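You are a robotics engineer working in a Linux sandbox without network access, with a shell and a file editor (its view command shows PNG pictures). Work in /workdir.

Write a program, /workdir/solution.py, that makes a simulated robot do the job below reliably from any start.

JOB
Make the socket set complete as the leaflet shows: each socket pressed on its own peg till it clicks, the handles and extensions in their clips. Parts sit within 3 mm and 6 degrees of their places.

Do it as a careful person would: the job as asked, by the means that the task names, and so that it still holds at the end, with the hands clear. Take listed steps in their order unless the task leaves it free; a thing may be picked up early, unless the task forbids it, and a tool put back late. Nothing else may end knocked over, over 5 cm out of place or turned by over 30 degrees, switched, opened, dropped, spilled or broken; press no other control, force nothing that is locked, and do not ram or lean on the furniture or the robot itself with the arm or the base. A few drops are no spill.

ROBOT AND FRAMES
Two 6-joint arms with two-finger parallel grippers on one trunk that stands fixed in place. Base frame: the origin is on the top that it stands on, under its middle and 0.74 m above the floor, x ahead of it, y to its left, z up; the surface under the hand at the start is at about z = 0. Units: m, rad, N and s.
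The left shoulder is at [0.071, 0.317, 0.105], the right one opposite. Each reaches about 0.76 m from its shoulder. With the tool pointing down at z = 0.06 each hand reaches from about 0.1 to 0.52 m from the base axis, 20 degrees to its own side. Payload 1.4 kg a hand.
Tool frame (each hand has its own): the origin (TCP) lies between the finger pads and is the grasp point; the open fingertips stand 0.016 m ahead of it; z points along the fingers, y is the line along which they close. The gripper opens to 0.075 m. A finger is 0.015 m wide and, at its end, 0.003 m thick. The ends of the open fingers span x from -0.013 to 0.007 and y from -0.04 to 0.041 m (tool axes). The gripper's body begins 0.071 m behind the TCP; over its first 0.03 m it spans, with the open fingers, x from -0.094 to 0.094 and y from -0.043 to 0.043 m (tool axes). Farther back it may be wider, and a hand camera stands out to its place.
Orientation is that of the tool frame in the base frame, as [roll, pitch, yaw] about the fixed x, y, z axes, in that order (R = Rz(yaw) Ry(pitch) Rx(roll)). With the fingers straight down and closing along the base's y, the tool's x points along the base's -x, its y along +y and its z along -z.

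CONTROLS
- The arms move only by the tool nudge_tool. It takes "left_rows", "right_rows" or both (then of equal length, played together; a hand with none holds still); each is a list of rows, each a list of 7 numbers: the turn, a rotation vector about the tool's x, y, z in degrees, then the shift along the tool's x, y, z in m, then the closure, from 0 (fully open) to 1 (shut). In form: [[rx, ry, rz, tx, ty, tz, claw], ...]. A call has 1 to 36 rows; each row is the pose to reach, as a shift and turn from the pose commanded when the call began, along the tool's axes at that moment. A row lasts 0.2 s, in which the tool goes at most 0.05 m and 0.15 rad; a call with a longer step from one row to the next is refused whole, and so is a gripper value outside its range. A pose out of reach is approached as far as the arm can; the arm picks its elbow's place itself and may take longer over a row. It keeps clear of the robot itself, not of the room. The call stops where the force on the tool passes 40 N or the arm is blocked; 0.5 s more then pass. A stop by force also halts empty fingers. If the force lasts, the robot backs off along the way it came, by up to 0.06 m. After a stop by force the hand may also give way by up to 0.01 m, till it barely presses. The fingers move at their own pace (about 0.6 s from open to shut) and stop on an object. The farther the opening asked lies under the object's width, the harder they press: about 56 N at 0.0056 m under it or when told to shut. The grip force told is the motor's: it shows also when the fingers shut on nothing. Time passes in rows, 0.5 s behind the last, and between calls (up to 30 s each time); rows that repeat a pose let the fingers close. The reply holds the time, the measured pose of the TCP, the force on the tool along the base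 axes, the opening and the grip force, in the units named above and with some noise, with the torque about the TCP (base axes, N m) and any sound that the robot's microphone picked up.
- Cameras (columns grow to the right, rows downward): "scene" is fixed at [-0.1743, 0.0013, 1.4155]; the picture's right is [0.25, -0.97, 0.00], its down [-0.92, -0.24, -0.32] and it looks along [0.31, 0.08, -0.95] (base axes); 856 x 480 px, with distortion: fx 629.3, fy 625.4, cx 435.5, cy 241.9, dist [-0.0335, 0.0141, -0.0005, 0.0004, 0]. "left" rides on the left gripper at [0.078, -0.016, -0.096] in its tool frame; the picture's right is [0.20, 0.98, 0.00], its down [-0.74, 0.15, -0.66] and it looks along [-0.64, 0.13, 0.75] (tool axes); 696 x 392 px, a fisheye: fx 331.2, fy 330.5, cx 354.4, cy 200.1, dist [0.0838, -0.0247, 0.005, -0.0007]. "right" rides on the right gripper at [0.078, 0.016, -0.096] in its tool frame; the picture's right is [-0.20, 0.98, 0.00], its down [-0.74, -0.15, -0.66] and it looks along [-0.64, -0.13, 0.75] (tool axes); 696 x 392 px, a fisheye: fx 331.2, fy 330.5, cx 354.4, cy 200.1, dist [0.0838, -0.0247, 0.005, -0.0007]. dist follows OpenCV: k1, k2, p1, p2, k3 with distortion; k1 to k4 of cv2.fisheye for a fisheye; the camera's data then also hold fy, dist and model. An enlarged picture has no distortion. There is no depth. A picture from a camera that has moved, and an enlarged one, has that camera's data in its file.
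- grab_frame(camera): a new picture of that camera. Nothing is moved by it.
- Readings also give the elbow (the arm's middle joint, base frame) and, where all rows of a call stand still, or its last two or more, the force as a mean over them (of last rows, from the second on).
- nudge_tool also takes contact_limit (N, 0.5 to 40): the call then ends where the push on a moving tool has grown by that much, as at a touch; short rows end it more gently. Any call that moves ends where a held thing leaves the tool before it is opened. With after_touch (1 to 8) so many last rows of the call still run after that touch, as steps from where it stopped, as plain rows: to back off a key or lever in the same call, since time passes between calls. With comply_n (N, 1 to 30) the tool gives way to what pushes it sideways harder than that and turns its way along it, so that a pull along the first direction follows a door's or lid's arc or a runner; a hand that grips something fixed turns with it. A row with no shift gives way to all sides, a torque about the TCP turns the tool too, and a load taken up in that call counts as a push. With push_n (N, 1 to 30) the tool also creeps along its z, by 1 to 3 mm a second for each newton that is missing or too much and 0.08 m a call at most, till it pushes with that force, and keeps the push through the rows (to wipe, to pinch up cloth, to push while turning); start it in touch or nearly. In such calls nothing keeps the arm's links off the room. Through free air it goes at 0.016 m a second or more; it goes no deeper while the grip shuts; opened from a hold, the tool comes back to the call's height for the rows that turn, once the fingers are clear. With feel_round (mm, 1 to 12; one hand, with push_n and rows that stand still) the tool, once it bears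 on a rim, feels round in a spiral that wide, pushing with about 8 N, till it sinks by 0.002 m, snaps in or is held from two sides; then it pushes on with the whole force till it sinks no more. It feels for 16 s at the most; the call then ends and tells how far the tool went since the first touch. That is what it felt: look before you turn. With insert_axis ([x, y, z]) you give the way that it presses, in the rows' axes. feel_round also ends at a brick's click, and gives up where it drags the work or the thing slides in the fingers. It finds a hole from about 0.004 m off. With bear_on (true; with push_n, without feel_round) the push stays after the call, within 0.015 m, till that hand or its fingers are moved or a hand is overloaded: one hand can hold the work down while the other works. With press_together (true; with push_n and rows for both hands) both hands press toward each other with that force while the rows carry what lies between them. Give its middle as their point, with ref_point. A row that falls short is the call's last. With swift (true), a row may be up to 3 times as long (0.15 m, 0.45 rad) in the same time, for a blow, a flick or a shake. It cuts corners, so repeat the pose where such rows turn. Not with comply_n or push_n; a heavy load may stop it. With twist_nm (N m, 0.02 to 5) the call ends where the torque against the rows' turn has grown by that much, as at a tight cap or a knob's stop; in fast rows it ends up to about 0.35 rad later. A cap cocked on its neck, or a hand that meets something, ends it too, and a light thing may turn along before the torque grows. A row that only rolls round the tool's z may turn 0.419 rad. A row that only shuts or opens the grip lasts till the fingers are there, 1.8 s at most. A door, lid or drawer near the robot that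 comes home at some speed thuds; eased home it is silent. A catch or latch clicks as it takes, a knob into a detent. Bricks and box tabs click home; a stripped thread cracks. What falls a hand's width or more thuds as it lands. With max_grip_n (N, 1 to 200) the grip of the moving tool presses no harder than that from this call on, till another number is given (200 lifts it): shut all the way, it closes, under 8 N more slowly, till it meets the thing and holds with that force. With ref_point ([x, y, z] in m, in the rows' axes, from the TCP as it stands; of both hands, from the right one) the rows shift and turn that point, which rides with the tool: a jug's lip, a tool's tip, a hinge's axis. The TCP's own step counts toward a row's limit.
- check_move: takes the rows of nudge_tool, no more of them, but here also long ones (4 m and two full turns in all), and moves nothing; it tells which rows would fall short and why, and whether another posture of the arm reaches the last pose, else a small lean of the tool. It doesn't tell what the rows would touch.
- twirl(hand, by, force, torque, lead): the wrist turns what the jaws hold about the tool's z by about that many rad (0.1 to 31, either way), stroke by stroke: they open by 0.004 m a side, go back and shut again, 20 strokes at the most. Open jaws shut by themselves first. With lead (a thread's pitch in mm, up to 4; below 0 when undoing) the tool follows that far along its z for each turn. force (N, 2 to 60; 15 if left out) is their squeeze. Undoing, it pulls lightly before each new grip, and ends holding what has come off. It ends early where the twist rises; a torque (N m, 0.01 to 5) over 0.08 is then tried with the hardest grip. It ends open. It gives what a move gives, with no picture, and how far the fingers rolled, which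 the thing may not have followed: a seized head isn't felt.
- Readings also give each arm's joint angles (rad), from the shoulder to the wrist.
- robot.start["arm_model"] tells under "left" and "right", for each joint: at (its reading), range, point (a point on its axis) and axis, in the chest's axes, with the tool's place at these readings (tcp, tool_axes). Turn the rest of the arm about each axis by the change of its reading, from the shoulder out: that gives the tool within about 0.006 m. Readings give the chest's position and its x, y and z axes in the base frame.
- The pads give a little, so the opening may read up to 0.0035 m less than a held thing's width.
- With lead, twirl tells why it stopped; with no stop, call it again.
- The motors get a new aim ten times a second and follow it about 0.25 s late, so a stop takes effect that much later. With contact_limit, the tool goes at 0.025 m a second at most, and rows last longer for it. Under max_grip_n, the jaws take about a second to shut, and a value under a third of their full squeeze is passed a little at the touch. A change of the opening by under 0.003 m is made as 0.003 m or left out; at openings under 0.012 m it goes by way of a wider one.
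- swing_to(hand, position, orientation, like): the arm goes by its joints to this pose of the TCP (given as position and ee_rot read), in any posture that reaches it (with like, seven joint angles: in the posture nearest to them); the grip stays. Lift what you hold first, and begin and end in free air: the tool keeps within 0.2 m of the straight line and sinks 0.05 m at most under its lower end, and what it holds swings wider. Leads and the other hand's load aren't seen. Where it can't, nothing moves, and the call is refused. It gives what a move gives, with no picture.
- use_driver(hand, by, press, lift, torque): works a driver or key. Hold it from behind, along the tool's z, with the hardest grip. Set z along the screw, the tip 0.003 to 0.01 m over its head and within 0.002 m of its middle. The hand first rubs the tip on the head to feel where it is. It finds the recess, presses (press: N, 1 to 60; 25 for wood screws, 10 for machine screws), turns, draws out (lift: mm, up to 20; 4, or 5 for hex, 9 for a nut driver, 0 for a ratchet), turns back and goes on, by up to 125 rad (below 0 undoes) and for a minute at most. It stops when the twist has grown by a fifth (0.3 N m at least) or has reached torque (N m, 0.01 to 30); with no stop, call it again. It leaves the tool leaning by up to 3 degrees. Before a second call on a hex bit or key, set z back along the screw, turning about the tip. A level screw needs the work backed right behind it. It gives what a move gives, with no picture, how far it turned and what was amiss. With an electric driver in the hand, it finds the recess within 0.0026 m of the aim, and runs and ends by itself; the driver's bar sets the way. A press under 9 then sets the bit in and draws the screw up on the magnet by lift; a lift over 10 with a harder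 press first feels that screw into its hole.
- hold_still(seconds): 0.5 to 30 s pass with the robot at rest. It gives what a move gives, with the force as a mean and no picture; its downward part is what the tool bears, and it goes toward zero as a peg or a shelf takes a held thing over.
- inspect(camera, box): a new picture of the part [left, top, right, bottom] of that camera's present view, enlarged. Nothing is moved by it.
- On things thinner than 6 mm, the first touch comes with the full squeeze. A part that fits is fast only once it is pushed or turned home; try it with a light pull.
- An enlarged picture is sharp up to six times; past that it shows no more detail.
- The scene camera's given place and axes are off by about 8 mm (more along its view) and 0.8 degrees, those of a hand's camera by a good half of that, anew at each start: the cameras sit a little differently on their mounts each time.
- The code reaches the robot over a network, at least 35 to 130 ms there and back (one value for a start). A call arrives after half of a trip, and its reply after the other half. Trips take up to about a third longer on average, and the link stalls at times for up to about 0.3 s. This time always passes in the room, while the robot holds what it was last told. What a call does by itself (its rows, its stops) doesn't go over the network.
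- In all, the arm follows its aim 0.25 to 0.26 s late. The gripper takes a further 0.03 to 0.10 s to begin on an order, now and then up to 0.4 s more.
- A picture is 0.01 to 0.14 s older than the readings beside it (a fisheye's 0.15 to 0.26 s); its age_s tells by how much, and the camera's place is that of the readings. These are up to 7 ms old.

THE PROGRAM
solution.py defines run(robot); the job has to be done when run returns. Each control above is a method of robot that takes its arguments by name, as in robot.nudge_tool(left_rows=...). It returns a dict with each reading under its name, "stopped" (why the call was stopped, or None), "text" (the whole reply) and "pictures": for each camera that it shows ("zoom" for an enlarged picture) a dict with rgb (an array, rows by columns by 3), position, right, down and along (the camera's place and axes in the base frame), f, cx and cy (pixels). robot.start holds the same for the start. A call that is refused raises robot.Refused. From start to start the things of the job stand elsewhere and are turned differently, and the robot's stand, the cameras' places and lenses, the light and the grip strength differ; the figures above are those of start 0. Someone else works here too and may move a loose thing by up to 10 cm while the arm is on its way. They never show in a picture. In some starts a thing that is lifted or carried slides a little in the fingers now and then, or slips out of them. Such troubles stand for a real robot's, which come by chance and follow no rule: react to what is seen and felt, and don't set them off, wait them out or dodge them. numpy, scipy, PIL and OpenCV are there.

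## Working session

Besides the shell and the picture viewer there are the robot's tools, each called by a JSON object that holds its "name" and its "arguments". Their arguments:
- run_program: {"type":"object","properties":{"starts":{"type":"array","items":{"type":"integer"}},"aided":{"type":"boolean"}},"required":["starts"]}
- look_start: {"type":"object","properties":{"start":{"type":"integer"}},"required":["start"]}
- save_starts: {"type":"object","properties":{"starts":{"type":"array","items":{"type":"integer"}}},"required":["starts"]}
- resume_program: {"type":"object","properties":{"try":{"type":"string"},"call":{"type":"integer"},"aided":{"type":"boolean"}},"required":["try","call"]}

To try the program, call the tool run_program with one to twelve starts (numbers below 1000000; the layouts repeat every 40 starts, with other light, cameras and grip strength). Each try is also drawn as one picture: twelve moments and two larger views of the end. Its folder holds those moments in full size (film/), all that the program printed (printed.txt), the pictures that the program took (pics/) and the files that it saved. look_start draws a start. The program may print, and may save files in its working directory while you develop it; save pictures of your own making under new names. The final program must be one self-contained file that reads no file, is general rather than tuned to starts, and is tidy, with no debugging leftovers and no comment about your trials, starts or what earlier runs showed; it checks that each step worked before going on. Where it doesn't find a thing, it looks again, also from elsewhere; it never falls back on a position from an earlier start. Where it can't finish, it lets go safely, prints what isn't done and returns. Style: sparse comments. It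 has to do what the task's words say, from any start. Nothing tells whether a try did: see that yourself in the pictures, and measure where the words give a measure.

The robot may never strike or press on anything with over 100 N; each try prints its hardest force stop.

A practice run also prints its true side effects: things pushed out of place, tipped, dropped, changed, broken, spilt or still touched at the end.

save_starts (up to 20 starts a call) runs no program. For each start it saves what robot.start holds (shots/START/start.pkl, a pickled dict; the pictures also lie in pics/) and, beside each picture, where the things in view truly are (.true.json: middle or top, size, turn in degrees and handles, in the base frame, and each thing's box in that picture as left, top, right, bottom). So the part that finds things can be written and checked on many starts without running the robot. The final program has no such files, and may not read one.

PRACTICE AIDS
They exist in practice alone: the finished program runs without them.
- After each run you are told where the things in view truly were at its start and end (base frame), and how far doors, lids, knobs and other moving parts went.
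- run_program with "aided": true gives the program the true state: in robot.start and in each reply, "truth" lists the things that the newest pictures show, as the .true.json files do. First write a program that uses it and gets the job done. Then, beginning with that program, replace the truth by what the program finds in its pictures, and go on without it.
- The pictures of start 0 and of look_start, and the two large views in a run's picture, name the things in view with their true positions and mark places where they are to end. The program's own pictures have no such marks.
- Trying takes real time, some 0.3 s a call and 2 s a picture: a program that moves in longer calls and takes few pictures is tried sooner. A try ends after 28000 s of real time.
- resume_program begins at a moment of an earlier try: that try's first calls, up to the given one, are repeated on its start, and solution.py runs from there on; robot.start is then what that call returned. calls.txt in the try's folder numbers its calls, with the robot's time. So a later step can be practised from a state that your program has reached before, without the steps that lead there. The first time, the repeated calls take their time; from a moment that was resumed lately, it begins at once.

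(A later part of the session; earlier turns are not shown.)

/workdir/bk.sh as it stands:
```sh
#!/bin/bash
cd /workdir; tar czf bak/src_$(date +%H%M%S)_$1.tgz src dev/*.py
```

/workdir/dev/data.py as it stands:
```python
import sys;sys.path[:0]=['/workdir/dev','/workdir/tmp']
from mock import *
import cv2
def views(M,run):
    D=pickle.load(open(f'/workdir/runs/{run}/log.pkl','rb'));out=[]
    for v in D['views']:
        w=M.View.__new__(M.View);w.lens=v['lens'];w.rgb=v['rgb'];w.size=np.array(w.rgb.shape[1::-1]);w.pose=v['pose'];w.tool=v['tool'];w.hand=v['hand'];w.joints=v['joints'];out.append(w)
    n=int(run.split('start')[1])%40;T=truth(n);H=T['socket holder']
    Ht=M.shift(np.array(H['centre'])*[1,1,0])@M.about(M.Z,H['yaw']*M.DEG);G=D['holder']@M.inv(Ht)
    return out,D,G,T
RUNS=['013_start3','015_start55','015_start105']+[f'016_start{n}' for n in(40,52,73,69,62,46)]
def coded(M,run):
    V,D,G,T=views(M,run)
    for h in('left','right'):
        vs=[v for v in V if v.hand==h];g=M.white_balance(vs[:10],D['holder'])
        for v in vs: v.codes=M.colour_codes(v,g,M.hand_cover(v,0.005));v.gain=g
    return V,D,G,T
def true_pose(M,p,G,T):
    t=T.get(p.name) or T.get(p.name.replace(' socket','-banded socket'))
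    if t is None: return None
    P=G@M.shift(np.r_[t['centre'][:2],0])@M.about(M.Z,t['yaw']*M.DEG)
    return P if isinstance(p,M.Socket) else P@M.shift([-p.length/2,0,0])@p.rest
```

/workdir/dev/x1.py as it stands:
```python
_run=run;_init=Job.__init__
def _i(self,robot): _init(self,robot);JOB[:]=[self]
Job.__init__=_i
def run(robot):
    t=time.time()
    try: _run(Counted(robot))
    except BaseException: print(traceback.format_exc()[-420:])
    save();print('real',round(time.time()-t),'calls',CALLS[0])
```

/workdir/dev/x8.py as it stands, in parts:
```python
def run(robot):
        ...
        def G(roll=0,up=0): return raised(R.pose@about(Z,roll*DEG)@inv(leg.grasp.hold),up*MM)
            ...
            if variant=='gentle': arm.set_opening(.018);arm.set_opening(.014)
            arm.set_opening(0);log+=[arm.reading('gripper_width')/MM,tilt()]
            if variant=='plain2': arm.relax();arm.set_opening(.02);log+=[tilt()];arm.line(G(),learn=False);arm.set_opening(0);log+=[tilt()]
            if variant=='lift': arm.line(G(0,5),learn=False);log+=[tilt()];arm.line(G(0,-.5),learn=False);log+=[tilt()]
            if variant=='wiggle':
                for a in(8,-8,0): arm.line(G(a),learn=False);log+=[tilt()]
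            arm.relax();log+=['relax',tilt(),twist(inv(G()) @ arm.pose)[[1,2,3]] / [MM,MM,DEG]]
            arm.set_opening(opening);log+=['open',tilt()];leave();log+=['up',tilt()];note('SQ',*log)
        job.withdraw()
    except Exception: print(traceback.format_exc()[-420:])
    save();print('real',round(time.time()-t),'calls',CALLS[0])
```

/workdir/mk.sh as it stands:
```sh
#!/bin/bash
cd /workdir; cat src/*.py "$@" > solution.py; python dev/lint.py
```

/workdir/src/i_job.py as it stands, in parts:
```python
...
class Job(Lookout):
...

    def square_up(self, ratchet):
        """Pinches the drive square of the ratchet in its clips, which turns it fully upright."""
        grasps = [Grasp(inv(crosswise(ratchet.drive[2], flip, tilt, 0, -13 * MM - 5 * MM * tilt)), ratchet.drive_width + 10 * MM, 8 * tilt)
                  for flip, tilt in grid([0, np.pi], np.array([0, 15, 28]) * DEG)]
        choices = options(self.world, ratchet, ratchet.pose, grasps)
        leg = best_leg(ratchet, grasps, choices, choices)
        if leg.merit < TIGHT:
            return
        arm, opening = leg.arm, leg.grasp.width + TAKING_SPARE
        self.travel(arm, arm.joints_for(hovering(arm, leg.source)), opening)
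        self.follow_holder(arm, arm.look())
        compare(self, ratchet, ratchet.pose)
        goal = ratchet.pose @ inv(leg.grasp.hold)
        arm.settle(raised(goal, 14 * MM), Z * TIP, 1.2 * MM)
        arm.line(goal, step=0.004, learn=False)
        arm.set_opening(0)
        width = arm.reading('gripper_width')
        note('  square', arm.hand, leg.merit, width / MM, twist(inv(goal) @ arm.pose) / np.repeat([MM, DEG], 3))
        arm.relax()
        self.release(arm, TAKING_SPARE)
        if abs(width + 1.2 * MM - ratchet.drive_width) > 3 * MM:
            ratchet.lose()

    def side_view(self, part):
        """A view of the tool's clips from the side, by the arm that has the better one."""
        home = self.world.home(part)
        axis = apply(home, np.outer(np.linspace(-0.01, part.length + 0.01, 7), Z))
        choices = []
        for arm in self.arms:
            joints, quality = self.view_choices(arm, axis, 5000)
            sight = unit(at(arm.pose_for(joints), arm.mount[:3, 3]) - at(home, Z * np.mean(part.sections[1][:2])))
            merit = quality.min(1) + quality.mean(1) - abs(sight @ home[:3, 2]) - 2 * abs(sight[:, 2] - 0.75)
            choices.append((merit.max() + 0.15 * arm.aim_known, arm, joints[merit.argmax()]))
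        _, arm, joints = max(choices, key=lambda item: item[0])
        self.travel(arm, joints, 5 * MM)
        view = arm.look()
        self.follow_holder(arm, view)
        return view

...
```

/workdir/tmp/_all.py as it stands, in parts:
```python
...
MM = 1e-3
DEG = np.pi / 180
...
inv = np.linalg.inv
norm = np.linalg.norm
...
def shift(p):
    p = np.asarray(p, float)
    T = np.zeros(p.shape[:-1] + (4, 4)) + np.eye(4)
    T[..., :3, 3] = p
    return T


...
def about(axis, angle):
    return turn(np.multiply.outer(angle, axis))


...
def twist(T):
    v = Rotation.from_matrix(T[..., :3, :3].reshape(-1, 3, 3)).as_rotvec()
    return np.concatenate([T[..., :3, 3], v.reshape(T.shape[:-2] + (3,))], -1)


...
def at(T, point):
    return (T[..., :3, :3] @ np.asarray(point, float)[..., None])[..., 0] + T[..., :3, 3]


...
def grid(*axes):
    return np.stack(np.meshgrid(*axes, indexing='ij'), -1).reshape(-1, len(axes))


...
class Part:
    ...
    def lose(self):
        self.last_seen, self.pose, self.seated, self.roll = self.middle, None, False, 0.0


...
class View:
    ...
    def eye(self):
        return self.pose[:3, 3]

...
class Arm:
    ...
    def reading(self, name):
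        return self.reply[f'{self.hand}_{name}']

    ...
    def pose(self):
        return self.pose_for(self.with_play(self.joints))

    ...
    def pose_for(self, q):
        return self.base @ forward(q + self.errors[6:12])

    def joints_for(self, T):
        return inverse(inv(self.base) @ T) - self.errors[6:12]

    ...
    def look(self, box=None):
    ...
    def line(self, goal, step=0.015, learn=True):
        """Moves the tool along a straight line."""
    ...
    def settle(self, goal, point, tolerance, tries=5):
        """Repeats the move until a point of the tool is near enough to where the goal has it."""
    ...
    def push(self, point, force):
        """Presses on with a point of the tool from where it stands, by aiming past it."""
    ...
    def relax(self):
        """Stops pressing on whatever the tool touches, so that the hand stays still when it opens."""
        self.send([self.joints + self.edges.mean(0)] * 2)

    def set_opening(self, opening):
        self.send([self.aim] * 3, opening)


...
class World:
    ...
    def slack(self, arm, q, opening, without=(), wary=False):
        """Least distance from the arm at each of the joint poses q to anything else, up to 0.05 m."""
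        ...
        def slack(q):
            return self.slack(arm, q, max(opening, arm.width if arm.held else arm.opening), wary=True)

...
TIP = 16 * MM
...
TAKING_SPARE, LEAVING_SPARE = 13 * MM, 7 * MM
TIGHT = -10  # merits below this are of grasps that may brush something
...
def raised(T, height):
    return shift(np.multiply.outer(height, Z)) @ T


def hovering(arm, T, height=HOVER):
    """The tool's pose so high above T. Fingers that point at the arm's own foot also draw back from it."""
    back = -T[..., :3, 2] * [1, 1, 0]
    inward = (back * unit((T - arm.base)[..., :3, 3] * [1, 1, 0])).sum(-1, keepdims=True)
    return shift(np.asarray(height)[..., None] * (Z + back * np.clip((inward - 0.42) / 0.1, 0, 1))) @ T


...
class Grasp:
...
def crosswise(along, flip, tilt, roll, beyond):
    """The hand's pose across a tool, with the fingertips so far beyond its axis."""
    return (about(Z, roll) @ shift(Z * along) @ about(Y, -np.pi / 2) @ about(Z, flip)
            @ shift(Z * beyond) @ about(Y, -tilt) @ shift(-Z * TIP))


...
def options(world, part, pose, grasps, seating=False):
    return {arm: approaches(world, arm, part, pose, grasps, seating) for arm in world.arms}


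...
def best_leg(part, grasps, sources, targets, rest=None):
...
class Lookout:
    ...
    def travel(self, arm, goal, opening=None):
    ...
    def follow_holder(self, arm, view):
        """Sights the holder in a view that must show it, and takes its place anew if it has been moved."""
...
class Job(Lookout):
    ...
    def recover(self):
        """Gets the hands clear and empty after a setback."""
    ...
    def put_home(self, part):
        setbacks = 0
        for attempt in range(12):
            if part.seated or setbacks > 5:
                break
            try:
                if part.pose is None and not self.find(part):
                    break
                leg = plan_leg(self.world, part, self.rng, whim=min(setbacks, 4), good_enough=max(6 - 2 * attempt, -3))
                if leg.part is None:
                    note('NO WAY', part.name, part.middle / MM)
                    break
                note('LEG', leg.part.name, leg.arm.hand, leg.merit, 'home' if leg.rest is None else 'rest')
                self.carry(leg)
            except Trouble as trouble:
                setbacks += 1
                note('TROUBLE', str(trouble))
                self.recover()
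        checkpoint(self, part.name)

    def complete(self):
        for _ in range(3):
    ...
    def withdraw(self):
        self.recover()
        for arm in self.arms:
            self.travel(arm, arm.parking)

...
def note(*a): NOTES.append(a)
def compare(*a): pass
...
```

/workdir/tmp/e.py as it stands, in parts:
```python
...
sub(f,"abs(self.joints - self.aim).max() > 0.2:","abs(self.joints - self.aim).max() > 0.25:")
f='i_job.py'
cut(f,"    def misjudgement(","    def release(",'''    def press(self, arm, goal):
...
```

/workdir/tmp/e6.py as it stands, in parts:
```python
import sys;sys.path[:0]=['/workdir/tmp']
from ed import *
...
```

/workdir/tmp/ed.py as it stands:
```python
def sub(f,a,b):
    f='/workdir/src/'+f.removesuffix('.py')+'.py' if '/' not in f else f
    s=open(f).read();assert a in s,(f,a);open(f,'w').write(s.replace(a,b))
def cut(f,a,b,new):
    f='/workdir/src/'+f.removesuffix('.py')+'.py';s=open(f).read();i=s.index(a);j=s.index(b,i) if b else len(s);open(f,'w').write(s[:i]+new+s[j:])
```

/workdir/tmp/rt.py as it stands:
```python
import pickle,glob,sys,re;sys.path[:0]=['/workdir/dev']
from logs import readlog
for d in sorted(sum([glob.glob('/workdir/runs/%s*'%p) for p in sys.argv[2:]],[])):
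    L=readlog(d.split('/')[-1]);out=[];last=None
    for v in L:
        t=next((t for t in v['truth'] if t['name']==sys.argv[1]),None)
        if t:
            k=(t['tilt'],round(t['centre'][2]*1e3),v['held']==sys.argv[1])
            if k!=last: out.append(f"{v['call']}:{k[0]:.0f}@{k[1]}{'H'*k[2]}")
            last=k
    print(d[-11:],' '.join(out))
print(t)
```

{"name": "run_program", "arguments": {"starts": [8,13], "aided": true}}

```text
start 8: the program ran to its end; ended at 598 s after 413 calls; force stops 0; side effects: none; picture: runs/048_start8/film.png
truly, at the start (base frame, m): socket holder middle [0.338, -0.202, 0.018], turned -92.0 degrees; ratchet handle middle [0.296, 0.26, 0.017], turned 4.0 degrees; short extension middle [0.469, -0.527, 0.01], turned -61.0 degrees; long extension middle [0.294, -0.664, 0.009], turned 9.0 degrees; spinner handle middle [0.437, 0.105, 0.013], turned -108.0 degrees; red-banded socket middle [0.104, -0.052, 0.021], turned -89.0 degrees; orange-banded socket middle [0.099, -0.578, 0.021], turned -2.0 degrees; yellow-banded socket middle [0.278, 0.085, 0.021], turned 77.0 degrees; green-banded socket middle [0.285, -0.519, 0.021], turned 71.0 degrees; teal-banded socket middle [0.352, 0.192, 0.019], turned -132.0 degrees; blue-banded socket middle [0.171, -0.398, 0.019], turned -112.0 degrees; purple-banded socket middle [0.097, 0.091, 0.019], turned 20.0 degrees; pink-banded socket middle [0.444, -0.45, 0.019], turned 153.0 degrees; brown-banded socket middle [0.262, 0.142, 0.019], turned -41.0 degrees; white-banded socket middle [0.14, -0.5, 0.019], turned -45.0 degrees; black-banded socket middle [0.209, 0.135, 0.019], turned 72.0 degrees
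truly, at the end (base frame, m): socket holder middle [0.338, -0.202, 0.018], turned -92.0 degrees; ratchet handle middle [0.303, -0.148, 0.036], turned -92.0 degrees; short extension middle [0.469, -0.527, 0.01], turned -61.0 degrees; long extension middle [0.294, -0.664, 0.009], turned 9.0 degrees; spinner handle middle [0.437, 0.105, 0.013], turned -108.0 degrees; red-banded socket middle [0.104, -0.052, 0.021], turned -89.0 degrees; orange-banded socket middle [0.099, -0.578, 0.021], turned -2.0 degrees; yellow-banded socket middle [0.278, 0.085, 0.021], turned 77.0 degrees; green-banded socket middle [0.285, -0.519, 0.021], turned 71.0 degrees; teal-banded socket middle [0.352, 0.192, 0.019], turned -132.0 degrees; blue-banded socket middle [0.171, -0.398, 0.019], turned -112.0 degrees; purple-banded socket middle [0.097, 0.091, 0.019], turned 20.0 degrees; pink-banded socket middle [0.444, -0.45, 0.019], turned 153.0 degrees; brown-banded socket middle [0.262, 0.142, 0.019], turned -41.0 degrees; white-banded socket middle [0.14, -0.5, 0.019], turned -45.0 degrees; black-banded socket middle [0.209, 0.135, 0.019], turned 72.0 degrees
real 399 calls 413

start 13: the program ran to its end; ended at 586 s after 404 calls; force stops 0; side effects: none; picture: runs/048_start13/film.png
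truly, at the start (base frame, m): socket holder middle [0.339, 0.083, 0.018], turned -90.0 degrees; ratchet handle middle [0.368, 0.546, 0.017], turned -16.0 degrees; short extension middle [0.376, -0.233, 0.01], turned -86.0 degrees; long extension middle [0.414, -0.366, 0.009], turned 22.0 degrees; spinner handle middle [0.489, 0.361, 0.013], turned -55.0 degrees; red-banded socket middle [0.171, 0.23, 0.021], turned -95.0 degrees; orange-banded socket middle [0.107, -0.162, 0.021], turned 9.0 degrees; yellow-banded socket middle [0.283, 0.392, 0.021], turned 82.0 degrees; green-banded socket middle [0.274, -0.211, 0.021], turned 58.0 degrees; teal-banded socket middle [0.39, 0.454, 0.019], turned -94.0 degrees; blue-banded socket middle [0.117, -0.022, 0.019], turned -75.0 degrees; purple-banded socket middle [0.156, 0.452, 0.019], turned -14.0 degrees; pink-banded socket middle [0.418, -0.136, 0.019], turned 134.0 degrees; brown-banded socket middle [0.16, 0.362, 0.019], turned -60.0 degrees; white-banded socket middle [0.214, -0.18, 0.019], turned -29.0 degrees; black-banded socket middle [0.403, 0.396, 0.019], turned 87.0 degrees
truly, at the end (base frame, m): socket holder middle [0.339, 0.083, 0.018], turned -90.0 degrees; ratchet handle middle [0.301, 0.139, 0.036], turned -90.0 degrees; short extension middle [0.376, -0.233, 0.01], turned -86.0 degrees; long extension middle [0.414, -0.366, 0.009], turned 22.0 degrees; spinner handle middle [0.489, 0.361, 0.013], turned -55.0 degrees; red-banded socket middle [0.171, 0.23, 0.021], turned -95.0 degrees; orange-banded socket middle [0.107, -0.162, 0.021], turned 9.0 degrees; green-banded socket middle [0.274, -0.211, 0.021], turned 58.0 degrees; blue-banded socket middle [0.117, -0.022, 0.019], turned -75.0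 degrees; pink-banded socket middle [0.418, -0.136, 0.019], turned 134.0 degrees; brown-banded socket middle [0.16, 0.362, 0.019], turned -60.0 degrees; white-banded socket middle [0.214, -0.18, 0.019], turned -29.0 degrees; grey-banded socket middle [0.26, -0.324, 0.019], turned 129.0 degrees; red-banded deep socket middle [0.253, 0.31, 0.033], turned 26.0 degrees; yellow-banded deep socket middle [0.175, -0.089, 0.033], turned 55.0 degrees
real 395 calls 404
```

```bash
cd /workdir && for d in runs/048*; do echo "== $d"; grep -E "SQ" $d/notes.txt | sed 's/  */ /g' | cut -c1-120; done
```

```text
== runs/048_start13
135 SQ grasp 3
157 SQ plain -1 15 > 12.1 2 relax 2 [0.4, -0.8, 0.1] open 9 up 9
181 SQ plain2 -1 15 > 12.1 2 11 1 relax 1 [-0.9, -0.5, -0.2] open 2 up 2
206 SQ lift -1 15 > 12.1 2 1 1 relax 1 [0.3, -0.7, -0.1] open 15 up 15
233 SQ wiggle 1 15 > 12.1 1 9 7 1 relax 1 [-1.1, -0.3, -0.1] open 2 up 2
251 SQ deep -1 15 > 12.5 0 relax 0 [0.4, 2.6, -0.3] open 4 up 4
272 SQ gentle 1 15 > 12.5 1 relax 1 [-0.1, 1.1, 0.3] open 1 up 1
290 SQ plain -1 15 > 12.1 2 relax 2 [0.2, -1.3, 0.2] open 10 up 10
314 SQ plain2 1 15 > 12.1 2 10 1 relax 1 [0.4, -1.7, -0.2] open 4 up 4
336 SQ lift -1 15 > 12.1 2 2 2 relax 1 [1.6, -1.1, -0.1] open 5 up 5
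361 SQ wiggle -1 15 > 12.5 0 7 8 1 relax 1 [0.4, 1.7, 0.5] open 8 up 8
379 SQ deep 1 15 > 12.5 0 relax 0 [0.7, 1.8, 0.3] open 1 up 1
401 SQ gentle 1 15 > 12.1 1 relax 1 [1.2, -1.6, -0.2] open 1 up 1
== runs/048_start8
145 SQ grasp 0
165 SQ plain -1 15 > 12.0 1 relax 1 [1.3, -1.2, 0.3] open 7 up 7
190 SQ plain2 -1 15 > 12.0 1 2 1 relax 1 [0.4, 1.7, -0.4] open 1 up 1
213 SQ lift -1 15 > 12.1 2 1 1 relax 1 [0.7, 0.2, -0.1] open 8 up 8
243 SQ wiggle 1 15 > 12.0 1 8 8 0 relax 0 [1.4, -0.2, -0.4] open 0 up 0
261 SQ deep -1 15 > 12.2 0 relax 0 [0.6, 3.1, -0.1] open 3 up 3
281 SQ gentle 1 15 > 12.2 0 relax 0 [1.4, 1.6, -0.1] open 0 up 0
299 SQ plain -1 15 > 12.0 1 relax 1 [-0.5, -0.2, -0.1] open 0 up 0
323 SQ plain2 1 15 > 12.0 2 6 1 relax 1 [-0.8, 0.4, -0.0] open 1 up 1
346 SQ lift -1 15 > 12.0 0 1 1 relax 1 [-0.4, -0.7, -0.3] open 1 up 1
370 SQ wiggle -1 15 > 12.0 2 7 8 0 relax 0 [0.8, -1.4, -0.0] open 7 up 7
388 SQ deep 1 15 > 12.2 1 relax 1 [0.2, 2.1, -0.1] open 1 up 1
408 SQ gentle 1 15 > 12.1 0 relax 0 [0.7, 0.3, 0.1] open 4 up 4
```

```bash
cd /workdir && python - <<'P'
import sys;sys.path.insert(0,'/workdir/tmp')
from ed import *
cut('i_job.py','    def square_up(self','    def side_view','''    def square_up(self, ratchet):
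        """Turns the ratchet fully upright in its clips by pinching its drive square; it springs back less each time."""
        grasps = [Grasp(inv(crosswise(ratchet.drive[2], flip, tilt, 0, -11 * MM - 5 * MM * tilt)), ratchet.drive_width + 10 * MM, 8 * tilt)
                  for flip, tilt in grid([0, np.pi], np.array([0, 15, 28]) * DEG)]
        choices = options(self.world, ratchet, ratchet.pose, grasps)
        leg = best_leg(ratchet, grasps, choices, choices)
        if leg.merit < TIGHT:
            return
        arm = leg.arm
        self.travel(arm, arm.joints_for(hovering(arm, leg.source)), leg.grasp.width + TAKING_SPARE)
        self.follow_holder(arm, arm.look())
        compare(self, ratchet, ratchet.pose)
        goal = ratchet.pose @ inv(leg.grasp.hold)
        arm.settle(raised(goal, 16 * MM), Z * TIP, 1.2 * MM)
        for _ in range(3):
            arm.line(goal, step=0.004, learn=False)
            for opening in (18 * MM, 14 * MM, 0):
                arm.set_opening(opening)
            square = abs(arm.reading('gripper_width') + 0.6 * MM - ratchet.drive_width) < 3 * MM
            note('  square', arm.hand, leg.merit, arm.reading('gripper_width') / MM, twist(inv(goal) @ arm.pose) / np.repeat([MM, DEG], 3))
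            arm.relax()
            arm.set_opening(leg.grasp.width)
            if not square:
                ratchet.lose()
                break
        arm.line(hovering(arm, arm.pose))

''')
P
cat tmp/t_plan.py; for n in 21 36 12; do for d in $(ls -d runs/*_start* | awk -F_start -v n=$n '$2%40==n'); do echo $d $(grep -c . $d/notes.txt 2>/dev/null) $(grep LEG $d/notes.txt 2>/dev/null| awk '$(NF-1)<0' | tr '\n' ';'); done; done
```

```text
import sys;sys.path[:0]=['/workdir/dev']
from logs import *
import glob
M=load('\ndef note(*a): pass');from _all import *
R={}
for d in sorted(glob.glob('/workdir/runs/0[345]*')):
    cks=sorted(int(f.split('_')[-1][:-4]) for f in glob.glob(d+'/ck_*'))
    if not cks: continue
    st=pickle.load(open(f'{d}/ck_{cks[0]}.pkl','rb'))
    if sum(p[0] is not None and not p[1] for p in st['parts'].values())>=19 and st['world'].get('leaflet') is not None: R[int(d.split('start')[1])%40]=(d.split('/')[-1],cks[0])
print(sorted(R),flush=True)
for n in sorted(R):
    if sys.argv[1:] and str(n) not in sys.argv[1:]: continue
    L=offline(M,*R[n]);w=L.world;t=time.time();s=str(n);legs=0
    for p in w.parts:
        if p.pose is None: p.pose=w.home(p);p.seated=True
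    for p in w.parts:
        if p.seated: continue
        e='';worst=99
        for k in range(6):
            leg=plan_leg(w,p,L.rng,0,6-2*k)
            if leg.part is None: e+=f'XXX{np.round(p.middle[:2],2)}';break
            e+=f'{leg.arm.hand[0]}{leg.merit:.0f}'+'*'*(leg.part is not p);worst=min(worst,leg.merit);legs+=1
            if leg.rest is None: break
            leg.part.pose=leg.rest
        if 'X' in e or '*' in e or worst<1: s+=' '+p.name[:6]+':'+e
        p.pose=w.home(p);p.seated=True
    print(s,f'+{legs-20} {time.time()-t:.0f}s',end='; ',flush=True)
runs/037_start61 76
runs/040_start61 779
runs/041_start61 488
runs/042_start61 515 382 LEG white socket right -18.52 home;384 LEG white socket right -25.46 home;
runs/044_start61 653
runs/037_start76 78
runs/040_start76 597
runs/041_start76 393
runs/042_start76 669 133 LEG red socket left -25.34 home;
runs/008_start12
runs/014_start52
runs/015_start52
runs/016_start52
runs/035_start52 1775
runs/036_start52 0
runs/037_start92 77
runs/040_start92 578
runs/041_start92 427
runs/043_start52 701
runs/044_start52 599
```

```bash
cd /workdir && ls runs | awk -F_start '$1>="040"{a[$1]=a[$1]" "$2"("$2%40")"} END{for(k in a) print k a[k]}' | sort; ./mk.sh dev/dbg.py dev/x1.py; timeout 500 python dev/smoke.py 7 0.15 ratchet,short,deep\ blue; ./bk.sh pre049
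```

```text
040 44(4) 61(21) 76(36) 86(6) 92(12) 95(15)
041 44(4) 61(21) 76(36) 86(6) 92(12) 95(15)
042 43(3) 50(10) 58(18) 61(21) 67(27) 76(36)
043 44(4) 46(6) 50(10) 52(12) 55(15) 58(18)
044 44(4) 50(10) 52(12) 55(15) 58(18) 61(21)
045 41(1) 45(5) 47(7) 49(9) 53(13) 57(17)
046 13(13) 2(2) 5(5) 8(8)
047 13(13) 2(2) 5(5) 8(8)
048 13(13) 8(8)
unused: ['SHOW']
The set is complete.
left [] calls 436 79 s Counter({'TROUBLE the right arm stopped: force': 1}) []
```

{"name": "run_program", "arguments": {"starts": [80,51,54,56,59,60], "aided": true}}

```text
start 80: the program ran to its end; ended at 1195 s after 601 calls; force stops 0; side effects: none; picture: runs/049_start80/film.png
truly, at the start (base frame, m): socket holder middle [0.267, 0.187, 0.018], turned -95.0 degrees; ratchet handle middle [0.374, 0.636, 0.017], turned -2.0 degrees; short extension middle [0.468, -0.165, 0.01], turned -117.0 degrees; long extension middle [0.287, -0.26, 0.009], turned 2.0 degrees; spinner handle middle [0.445, 0.507, 0.013], turned -113.0 degrees; red-banded socket middle [0.222, 0.426, 0.021], turned -90.0 degrees; orange-banded socket middle [0.149, -0.202, 0.021], turned 10.0 degrees; yellow-banded socket middle [0.296, 0.497, 0.021], turned 79.0 degrees; green-banded socket middle [0.285, -0.113, 0.021], turned 86.0 degrees; teal-banded socket middle [0.362, 0.552, 0.019], turned -141.0 degrees; blue-banded socket middle [0.156, -0.041, 0.019], turned -64.0 degrees; purple-banded socket middle [0.128, 0.504, 0.019], turned -39.0 degrees; pink-banded socket middle [0.399, -0.059, 0.019], turned 177.0 degrees; brown-banded socket middle [0.117, 0.454, 0.019], turned -64.0 degrees; white-banded socket middle [0.211, -0.071, 0.019], turned -86.0 degrees; black-banded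 socket middle [0.186, 0.571, 0.019], turned 136.0 degrees
truly, at the end (base frame, m): socket holder middle [0.267, 0.187, 0.018], turned -95.0 degrees; ratchet handle middle [0.234, 0.247, 0.036], turned -95.0 degrees; short extension middle [0.217, 0.068, 0.031], turned -95.0 degrees; long extension middle [0.191, 0.283, 0.031], turned -95.0 degrees; spinner handle middle [0.176, 0.108, 0.031], turned -95.0 degrees; red-banded socket middle [0.358, 0.33, 0.033], turned -112.0 degrees; orange-banded socket middle [0.353, 0.277, 0.033], turned -174.0 degrees; yellow-banded socket middle [0.348, 0.226, 0.033], turned -64.0 degrees; green-banded socket middle [0.344, 0.18, 0.033], turned 73.0 degrees; teal-banded socket middle [0.34, 0.137, 0.031], turned 116.0 degrees; blue-banded socket middle [0.337, 0.097, 0.031], turned -66.0 degrees; purple-banded socket middle [0.334, 0.06, 0.031], turned 178.0 degrees; pink-banded socket middle [0.331, 0.026, 0.031], turned -147.0 degrees; brown-banded socket middle [0.294, 0.337, 0.031], turned -137.0 degrees; white-banded socket middle [0.29, 0.294, 0.031], turned -17.0 degrees; black-banded socket middle [0.286, 0.251, 0.031], turned 64.0 degrees
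The set is complete.
real 960 calls 601

start 51: the program ran to its end; ended at 1278 s after 654 calls; force stops 0; side effects: none; picture: runs/049_start51/film.png
truly, at the start (base frame, m): socket holder middle [0.286, -0.222, 0.018], turned -90.0 degrees; ratchet handle middle [0.402, 0.241, 0.017], turned -13.0 degrees; short extension middle [0.363, -0.553, 0.01], turned -100.0 degrees; long extension middle [0.319, -0.677, 0.009], turned -2.0 degrees; spinner handle middle [0.497, 0.035, 0.013], turned -58.0 degrees; red-banded socket middle [0.102, -0.048, 0.021], turned -121.0 degrees; orange-banded socket middle [0.112, -0.496, 0.021], turned 19.0 degrees; yellow-banded socket middle [0.178, 0.009, 0.021], turned 34.0 degrees; green-banded socket middle [0.291, -0.536, 0.021], turned 71.0 degrees; teal-banded socket middle [0.359, 0.15, 0.019], turned -123.0 degrees; blue-banded socket middle [0.213, -0.467, 0.019], turned -88.0 degrees; purple-banded socket middle [0.175, 0.172, 0.019], turned 4.0 degrees; pink-banded socket middle [0.362, -0.457, 0.019], turned 121.0 degrees; brown-banded socket middle [0.193, 0.088, 0.019], turned -26.0 degrees; white-banded socket middle [0.232, -0.544, 0.019], turned -53.0 degrees; black-banded socket middle [0.25, 0.152, 0.019], turned 126.0 degrees
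truly, at the end (base frame, m): socket holder middle [0.286, -0.222, 0.018], turned -90.0 degrees; ratchet handle middle [0.248, -0.166, 0.036], turned -90.0 degrees; short extension middle [0.249, -0.345, 0.031], turned -90.0 degrees; long extension middle [0.202, -0.133, 0.031], turned -90.0 degrees; spinner handle middle [0.203, -0.309, 0.031], turned -90.0 degrees; red-banded socket middle [0.365, -0.072, 0.033], turned -161.0 degrees; orange-banded socket middle [0.364, -0.126, 0.033], turned 170.0 degrees; yellow-banded socket middle [0.364, -0.176, 0.033], turned 34.0 degrees; green-banded socket middle [0.364, -0.223, 0.033], turned -178.0 degrees; teal-banded socket middle [0.364, -0.267, 0.031], turned -93.0 degrees; blue-banded socket middle [0.364, -0.306, 0.031], turned -158.0 degrees; purple-banded socket middle [0.364, -0.343, 0.031], turned -16.0 degrees; pink-banded socket middle [0.364, -0.377, 0.031], turned 82.0 degrees; brown-banded socket middle [0.301, -0.07, 0.031], turned -26.0 degrees; white-banded socket middle [0.3, -0.114, 0.031], turned 41.0 degrees; black-banded socket middle [0.3, -0.157, 0.031], turned 98.0 degrees
The set is complete.
real 985 calls 654

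start 54: the program ran to its end; ended at 1283 s after 646 calls; force stops 0; side effects: none; picture: runs/049_start54/film.png
truly, at the start (base frame, m): socket holder middle [0.342, 0.175, 0.018], turned -88.0 degrees; ratchet handle middle [0.329, 0.66, 0.017], turned 9.0 degrees; short extension middle [0.44, -0.115, 0.01], turned -121.0 degrees; long extension middle [0.374, -0.275, 0.009], turned 13.0 degrees; spinner handle middle [0.453, 0.501, 0.013], turned -75.0 degrees; red-banded socket middle [0.17, 0.38, 0.021], turned -101.0 degrees; orange-banded socket middle [0.151, -0.063, 0.021], turned 7.0 degrees; yellow-banded socket middle [0.278, 0.488, 0.021], turned 70.0 degrees; green-banded socket middle [0.279, -0.13, 0.021], turned 67.0 degrees; teal-banded socket middle [0.371, 0.54, 0.019], turned -148.0 degrees; blue-banded socket middle [0.108, 0.048, 0.019], turned -116.0 degrees; purple-banded socket middle [0.109, 0.478, 0.019], turned -35.0 degrees; pink-banded socket middle [0.263, -0.045, 0.019], turned 155.0 degrees; brown-banded socket middle [0.169, 0.513, 0.019], turned -67.0 degrees; white-banded socket middle [0.227, -0.155, 0.019], turned -67.0 degrees; black-banded socket middle [0.283, 0.551, 0.019], turned 105.0 degrees
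truly, at the end (base frame, m): socket holder middle [0.342, 0.175, 0.018], turned -88.0 degrees; ratchet handle middle [0.302, 0.23, 0.036], turned -89.0 degrees; short extension middle [0.308, 0.051, 0.031], turned -88.0 degrees; long extension middle [0.256, 0.262, 0.031], turned -89.0 degrees; spinner handle middle [0.261, 0.085, 0.031], turned -89.0 degrees; red-banded socket middle [0.416, 0.328, 0.033], turned -53.0 degrees; orange-banded socket middle [0.417, 0.274, 0.033], turned 33.0 degrees; yellow-banded socket middle [0.419, 0.223, 0.033], turned -25.0 degrees; green-banded socket middle [0.42, 0.177, 0.033], turned 64.0 degrees; teal-banded socket middle [0.421, 0.133, 0.031], turned 117.0 degrees; blue-banded socket middle [0.423, 0.093, 0.031], turned -90.0 degrees; purple-banded socket middle [0.423, 0.057, 0.031], turned -180.0 degrees; pink-banded socket middle [0.425, 0.022, 0.031], turned 153.0 degrees; brown-banded socket middle [0.352, 0.327, 0.031], turned -123.0 degrees; white-banded socket middle [0.353, 0.284, 0.031], turned 14.0 degrees; black-banded socket middle [0.354, 0.24, 0.031], turned 51.0 degrees
The set is complete.
real 1028 calls 646

start 56: the program ran to its end; ended at 1104 s after 573 calls; force stops 0; side effects: none; picture: runs/049_start56/film.png
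truly, at the start (base frame, m): socket holder middle [0.266, -0.219, 0.018], turned -93.0 degrees; ratchet handle middle [0.378, 0.259, 0.017], turned 20.0 degrees; short extension middle [0.349, -0.538, 0.01], turned -102.0 degrees; long extension middle [0.201, -0.646, 0.009], turned 0.0 degrees; spinner handle middle [0.41, 0.107, 0.013], turned -89.0 degrees; red-banded socket middle [0.201, 0.034, 0.021], turned -85.0 degrees; orange-banded socket middle [0.123, -0.591, 0.021], turned -5.0 degrees; yellow-banded socket middle [0.276, 0.103, 0.021], turned 78.0 degrees; green-banded socket middle [0.412, -0.54, 0.021], turned 44.0 degrees; teal-banded socket middle [0.343, 0.164, 0.019], turned -120.0 degrees; blue-banded socket middle [0.095, -0.429, 0.019], turned -116.0 degrees; purple-banded socket middle [0.16, 0.105, 0.019], turned -45.0 degrees; pink-banded socket middle [0.34, -0.453, 0.019], turned -177.0 degrees; brown-banded socket middle [0.12, 0.041, 0.019], turned -36.0 degrees; white-banded socket middle [0.252, -0.52, 0.019], turned -30.0 degrees; black-banded socket middle [0.277, 0.161, 0.019], turned 143.0 degrees
truly, at the end (base frame, m): socket holder middle [0.266, -0.219, 0.018], turned -93.0 degrees; ratchet handle middle [0.232, -0.162, 0.036], turned -93.0 degrees; short extension middle [0.222, -0.34, 0.031], turned -93.0 degrees; long extension middle [0.187, -0.126, 0.031], turned -93.0 degrees; spinner handle middle [0.179, -0.302, 0.031], turned -93.0 degrees; red-banded socket middle [0.351, -0.072, 0.033], turned -78.0 degrees; orange-banded socket middle [0.349, -0.126, 0.033], turned 133.0 degrees; yellow-banded socket middle [0.346, -0.177, 0.033], turned 73.0 degrees; green-banded socket middle [0.344, -0.223, 0.033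], turned 131.0 degrees; teal-banded socket middle [0.342, -0.267, 0.031], turned -92.0 degrees; blue-banded socket middle [0.34, -0.307, 0.031], turned -130.0 degrees; purple-banded socket middle [0.338, -0.343, 0.031], turned 173.0 degrees; pink-banded socket middle [0.337, -0.377, 0.031], turned 130.0 degrees; brown-banded socket middle [0.287, -0.068, 0.031], turned -69.0 degrees; white-banded socket middle [0.285, -0.111, 0.031], turned 47.0 degrees; black-banded socket middle [0.283, -0.155, 0.031], turned 89.0 degrees
The set is complete.
real 850 calls 573

start 59: the program ran to its end; ended at 1178 s after 614 calls; force stops 0; side effects: none; picture: runs/049_start59/film.png
truly, at the start (base frame, m): socket holder middle [0.303, 0.185, 0.018], turned -88.0 degrees; ratchet handle middle [0.198, 0.657, 0.017], turned -26.0 degrees; short extension middle [0.429, -0.088, 0.01], turned -94.0 degrees; long extension middle [0.278, -0.252, 0.009], turned 5.0 degrees; spinner handle middle [0.441, 0.527, 0.013], turned -90.0 degrees; red-banded socket middle [0.151, 0.441, 0.021], turned -121.0 degrees; orange-banded socket middle [0.134, -0.082, 0.021], turned 12.0 degrees; yellow-banded socket middle [0.283, 0.49, 0.021], turned 70.0 degrees; green-banded socket middle [0.293, -0.124, 0.021], turned 62.0 degrees; teal-banded socket middle [0.377, 0.569, 0.019], turned -133.0 degrees; blue-banded socket middle [0.087, 0.002, 0.019], turned -77.0 degrees; purple-banded socket middle [0.15, 0.501, 0.019], turned -6.0 degrees; pink-banded socket middle [0.335, -0.062, 0.019], turned 160.0 degrees; brown-banded socket middle [0.322, 0.552, 0.019], turned -35.0 degrees; white-banded socket middle [0.213, -0.091, 0.019], turned -54.0 degrees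; black-banded socket middle [0.241, 0.555, 0.019], turned 96.0 degrees
truly, at the end (base frame, m): socket holder middle [0.303, 0.185, 0.018], turned -88.0 degrees; ratchet handle middle [0.264, 0.24, 0.036], turned -88.0 degrees; short extension middle [0.27, 0.061, 0.031], turned -88.0 degrees; long extension middle [0.216, 0.272, 0.031], turned -88.0 degrees; spinner handle middle [0.223, 0.096, 0.031], turned -87.0 degrees; red-banded socket middle [0.375, 0.339, 0.033], turned 162.0 degrees; orange-banded socket middle [0.377, 0.285, 0.033], turned 44.0 degrees; yellow-banded socket middle [0.379, 0.235, 0.033], turned -18.0 degrees; green-banded socket middle [0.381, 0.188, 0.033], turned 55.0 degrees; teal-banded socket middle [0.382, 0.145, 0.031], turned 138.0 degrees; blue-banded socket middle [0.384, 0.105, 0.031], turned 174.0 degrees; purple-banded socket middle [0.385, 0.068, 0.031], turned -135.0 degrees; pink-banded socket middle [0.387, 0.034, 0.031], turned -175.0 degrees; brown-banded socket middle [0.311, 0.338, 0.031], turned -73.0 degrees; white-banded socket middle [0.313, 0.295, 0.031], turned 8.0 degrees; black-banded socket middle [0.314, 0.251, 0.031], turned 29.0 degrees
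The set is complete.
real 939 calls 614

start 60: the program ran to its end; ended at 1110 s after 580 calls; force stops 0; side effects: none; picture: runs/049_start60/film.png
truly, at the start (base frame, m): socket holder middle [0.331, -0.22, 0.018], turned -88.0 degrees; ratchet handle middle [0.367, 0.27, 0.017], turned -9.0 degrees; short extension middle [0.368, -0.548, 0.01], turned -104.0 degrees; long extension middle [0.193, -0.666, 0.009], turned -20.0 degrees; spinner handle middle [0.426, 0.117, 0.013], turned -88.0 degrees; red-banded socket middle [0.101, 0.002, 0.021], turned -57.0 degrees; orange-banded socket middle [0.14, -0.544, 0.021], turned -38.0 degrees; yellow-banded socket middle [0.278, 0.094, 0.021], turned 71.0 degrees; green-banded socket middle [0.274, -0.516, 0.021], turned 70.0 degrees; teal-banded socket middle [0.352, 0.148, 0.019], turned -114.0 degrees; blue-banded socket middle [0.17, -0.432, 0.019], turned -77.0 degrees; purple-banded socket middle [0.168, 0.076, 0.019], turned 7.0 degrees; pink-banded socket middle [0.433, -0.454, 0.019], turned 136.0 degrees; brown-banded socket middle [0.218, 0.09, 0.019], turned -50.0 degrees; white-banded socket middle [0.202, -0.519, 0.019], turned -31.0 degrees; black-banded socket middle [0.219, 0.145, 0.019], turned 142.0 degrees
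truly, at the end (base frame, m): socket holder middle [0.331, -0.22, 0.018], turned -88.0 degrees; ratchet handle middle [0.291, -0.165, 0.036], turned -88.0 degrees; short extension middle [0.298, -0.343, 0.031], turned -88.0 degrees; long extension middle [0.244, -0.133, 0.031], turned -88.0 degrees; spinner handle middle [0.25, -0.309, 0.031], turned -88.0 degrees; red-banded socket middle [0.404, -0.067, 0.034], turned 55.0 degrees; orange-banded socket middle [0.405, -0.12, 0.033], turned 113.0 degrees; yellow-banded socket middle [0.407, -0.171, 0.033], turned 79.0 degrees; green-banded socket middle [0.409, -0.217, 0.033], turned 168.0 degrees; teal-banded socket middle [0.41, -0.261, 0.031], turned -107.0 degrees; blue-banded socket middle [0.412, -0.301, 0.031], turned -68.0 degrees; purple-banded socket middle [0.413, -0.337, 0.031], turned -122.0 degrees; pink-banded socket middle [0.414, -0.371, 0.031], turned 95.0 degrees; brown-banded socket middle [0.339, -0.067, 0.031], turned -40.0 degrees; white-banded socket middle [0.341, -0.11, 0.031], turned 70.0 degrees; black-banded socket middle [0.342, -0.154, 0.031], turned 90.0 degrees
The set is complete.
real 851 calls 580
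```

```bash
cd /workdir && ./ev.sh 049; python tmp/rt.py "ratchet handle" 049 | cut -c1-200 | head -6; grep -h "square" runs/049*/notes.txt | awk 'NR%3==0' ; ls runs/049_start60 | grep -v ck_
```

```text
== 049_start51
311 retry2 white; 317 T white socket has shifted in fingers; 340 id white 7.56; 481 retry2 deep blue
== 049_start54
123 stopped in row 9 (left hand): the held thing left the tool; the comman; 123 T slip left hand; 142 LEG red socket left 4.1 rest; 173 LEG red socket left 10.39 rest; 202 id red 8.12; 471 stopped in row 5 (left hand): the held thing left the tool; the comman; 471 T slip left hand; 492 id deep blue 7.35
== 049_start56

== 049_start59
134 retry2 red; 246 T pink socket gone; 266 id pink 8.1; 344 retry2 black; 377 retry2 grey; 385 retry3 grey
== 049_start60
416 retry2 deep blue
== 049_start80
133 LEG orange socket right 13.22 rest; 465 stopped in row 6 (left hand): the held thing left the tool; the comman; 465 T slip left hand; 497 id spinner handle 8.18
049_start51 6:1@17 533:0@56H 543:0@36
049_start54 6:1@17 542:1@58H 554:1@36
049_start56 6:1@17 466:2@55H 479:6@36 537:7@36 564:5@36
049_start59 6:1@17 498:1@54H 510:7@36 607:5@36
049_start60 6:1@17 466:1@55H 476:2@36
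049_start80 6:1@17 445:1@58H 458:1@36 568:2@36 594:0@36
640   square right 13.93 12.2 [-1.0, -0.3, -1.0, -0.1, -0.2, -0.3]
634   square left 14.61 12.2 [-0.1, -0.2, 0.6, 0.2, -0.1, 0.0]
559   square right 14.18 12.2 [0.6, -0.2, -0.5, -0.1, 0.2, -0.2]
602   square left 14.57 12.2 [0.5, -0.1, -0.1, 0.0, 0.1, -0.3]
566   square right 13.89 12.2 [-0.1, 0.4, -0.1, -0.2, -0.4, -0.3]
589   square left 14.55 12.2 [-0.2, 0.6, -0.4, -0.0, -0.2, -0.1]
calls.txt
film
film.png
log.pkl
moves.pkl
notes.txt
pics
printed.txt
solution.py
```

View /workdir/runs/049_start60/film.png

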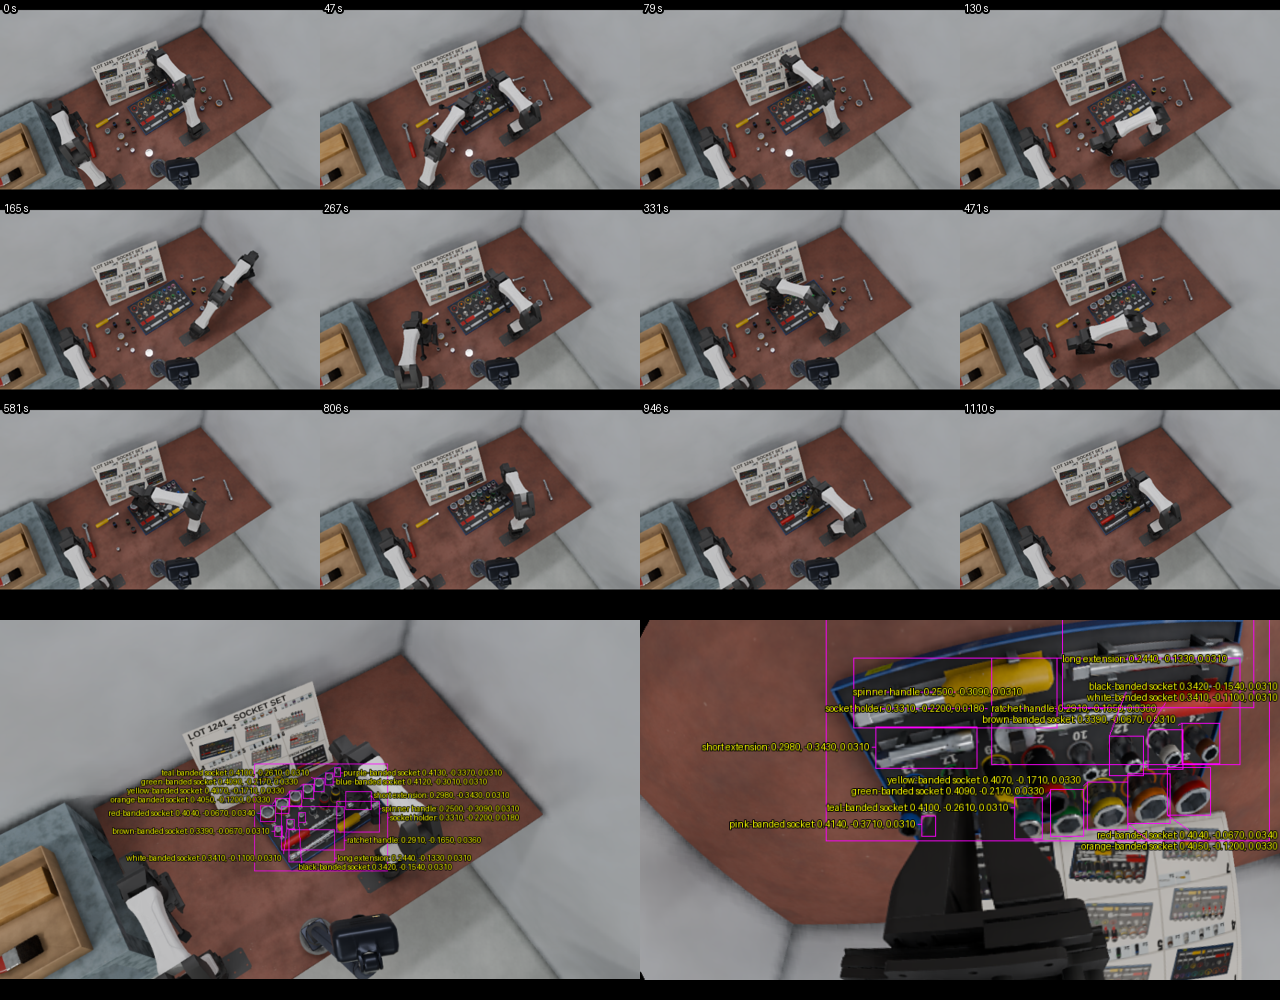

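```bash
cd /workdir && python - <<'P'
s=open('dev/x8.py').read()
a=s.index("        def G(");b=s.index("        job.withdraw()")
s=s[:a]+'''        def G(roll=0,up=0,side=0,ax=0): return raised(R.pose@shift([0,side*MM,ax*MM])@about(Z,roll*DEG)@inv(leg.grasp.hold),(up-2)*MM)
        def enter():
            arm.settle(G(0,16), Z * TIP, 1.2 * MM);arm.line(G(), step=0.004, learn=False)
        def leave(): arm.line(G(0,25),learn=False)
        for k,variant in enumerate(['lean','axial','press','leanax','lean3']*4):
            s=job.rng.choice([-1,1]);d=(-1)**(k//5)
            enter();arm.set_opening(0);arm.line(G(s*(17 if k<10 else 7),-1),learn=False);arm.relax();arm.set_opening(opening);leave();log=[variant,str(s*d),tilt(),'>']
            enter()
            for o in(.018,.014,0): arm.set_opening(o)
            if variant=='lean': arm.line(G(2*d,0,2*d),learn=False)
            if variant=='lean3': arm.line(G(2*d,0,4*d),learn=False)
            if variant=='axial':
                for a in(3,-3,0): arm.line(G(ax=a),learn=False)
            if variant=='leanax':
                for a in(3,-3,0): arm.line(G(2*d,0,2*d,a),learn=False)
            if variant=='press': arm.push(Z*TIP,-10*Z)
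            arm.relax();log+=['relax',tilt(),at(inv(R.pose)@arm.pose,Z*TIP)/MM-[0,0,212]]
            for o in(.015,.018,opening): arm.set_opening(o)
            leave();log+=['up',tilt()];note('SQ',*log)
'''+s[b:]
open('dev/x8.py','w').write(s)
import sys;sys.path.insert(0,'/workdir/tmp')
from ed import *
sub('i_job','''        self.recover()
        for arm in self.arms:
            self.travel(arm, arm.parking)
''','''        """Parks the arms, the one at the holder turned away from it."""
        world = self.world
        self.recover()
        arm = min(self.arms, key=lambda a: norm((a.base - world.holder)[:2, 3]))
        poses = arm.parking + np.outer(np.linspace(-1.3, 1.3, 9), np.eye(6)[0])
        poses = poses[world.slack(arm, poses, arm.opening, wary=True) > 0.03]
        self.travel(arm, max([arm.parking, *poses], key=lambda q: norm((arm.pose_for(q) - world.holder)[:2, 3])))
''')
P
./mk.sh dev/dbg.py dev/x8.py
```

```text
unused: ['SHOW']
```

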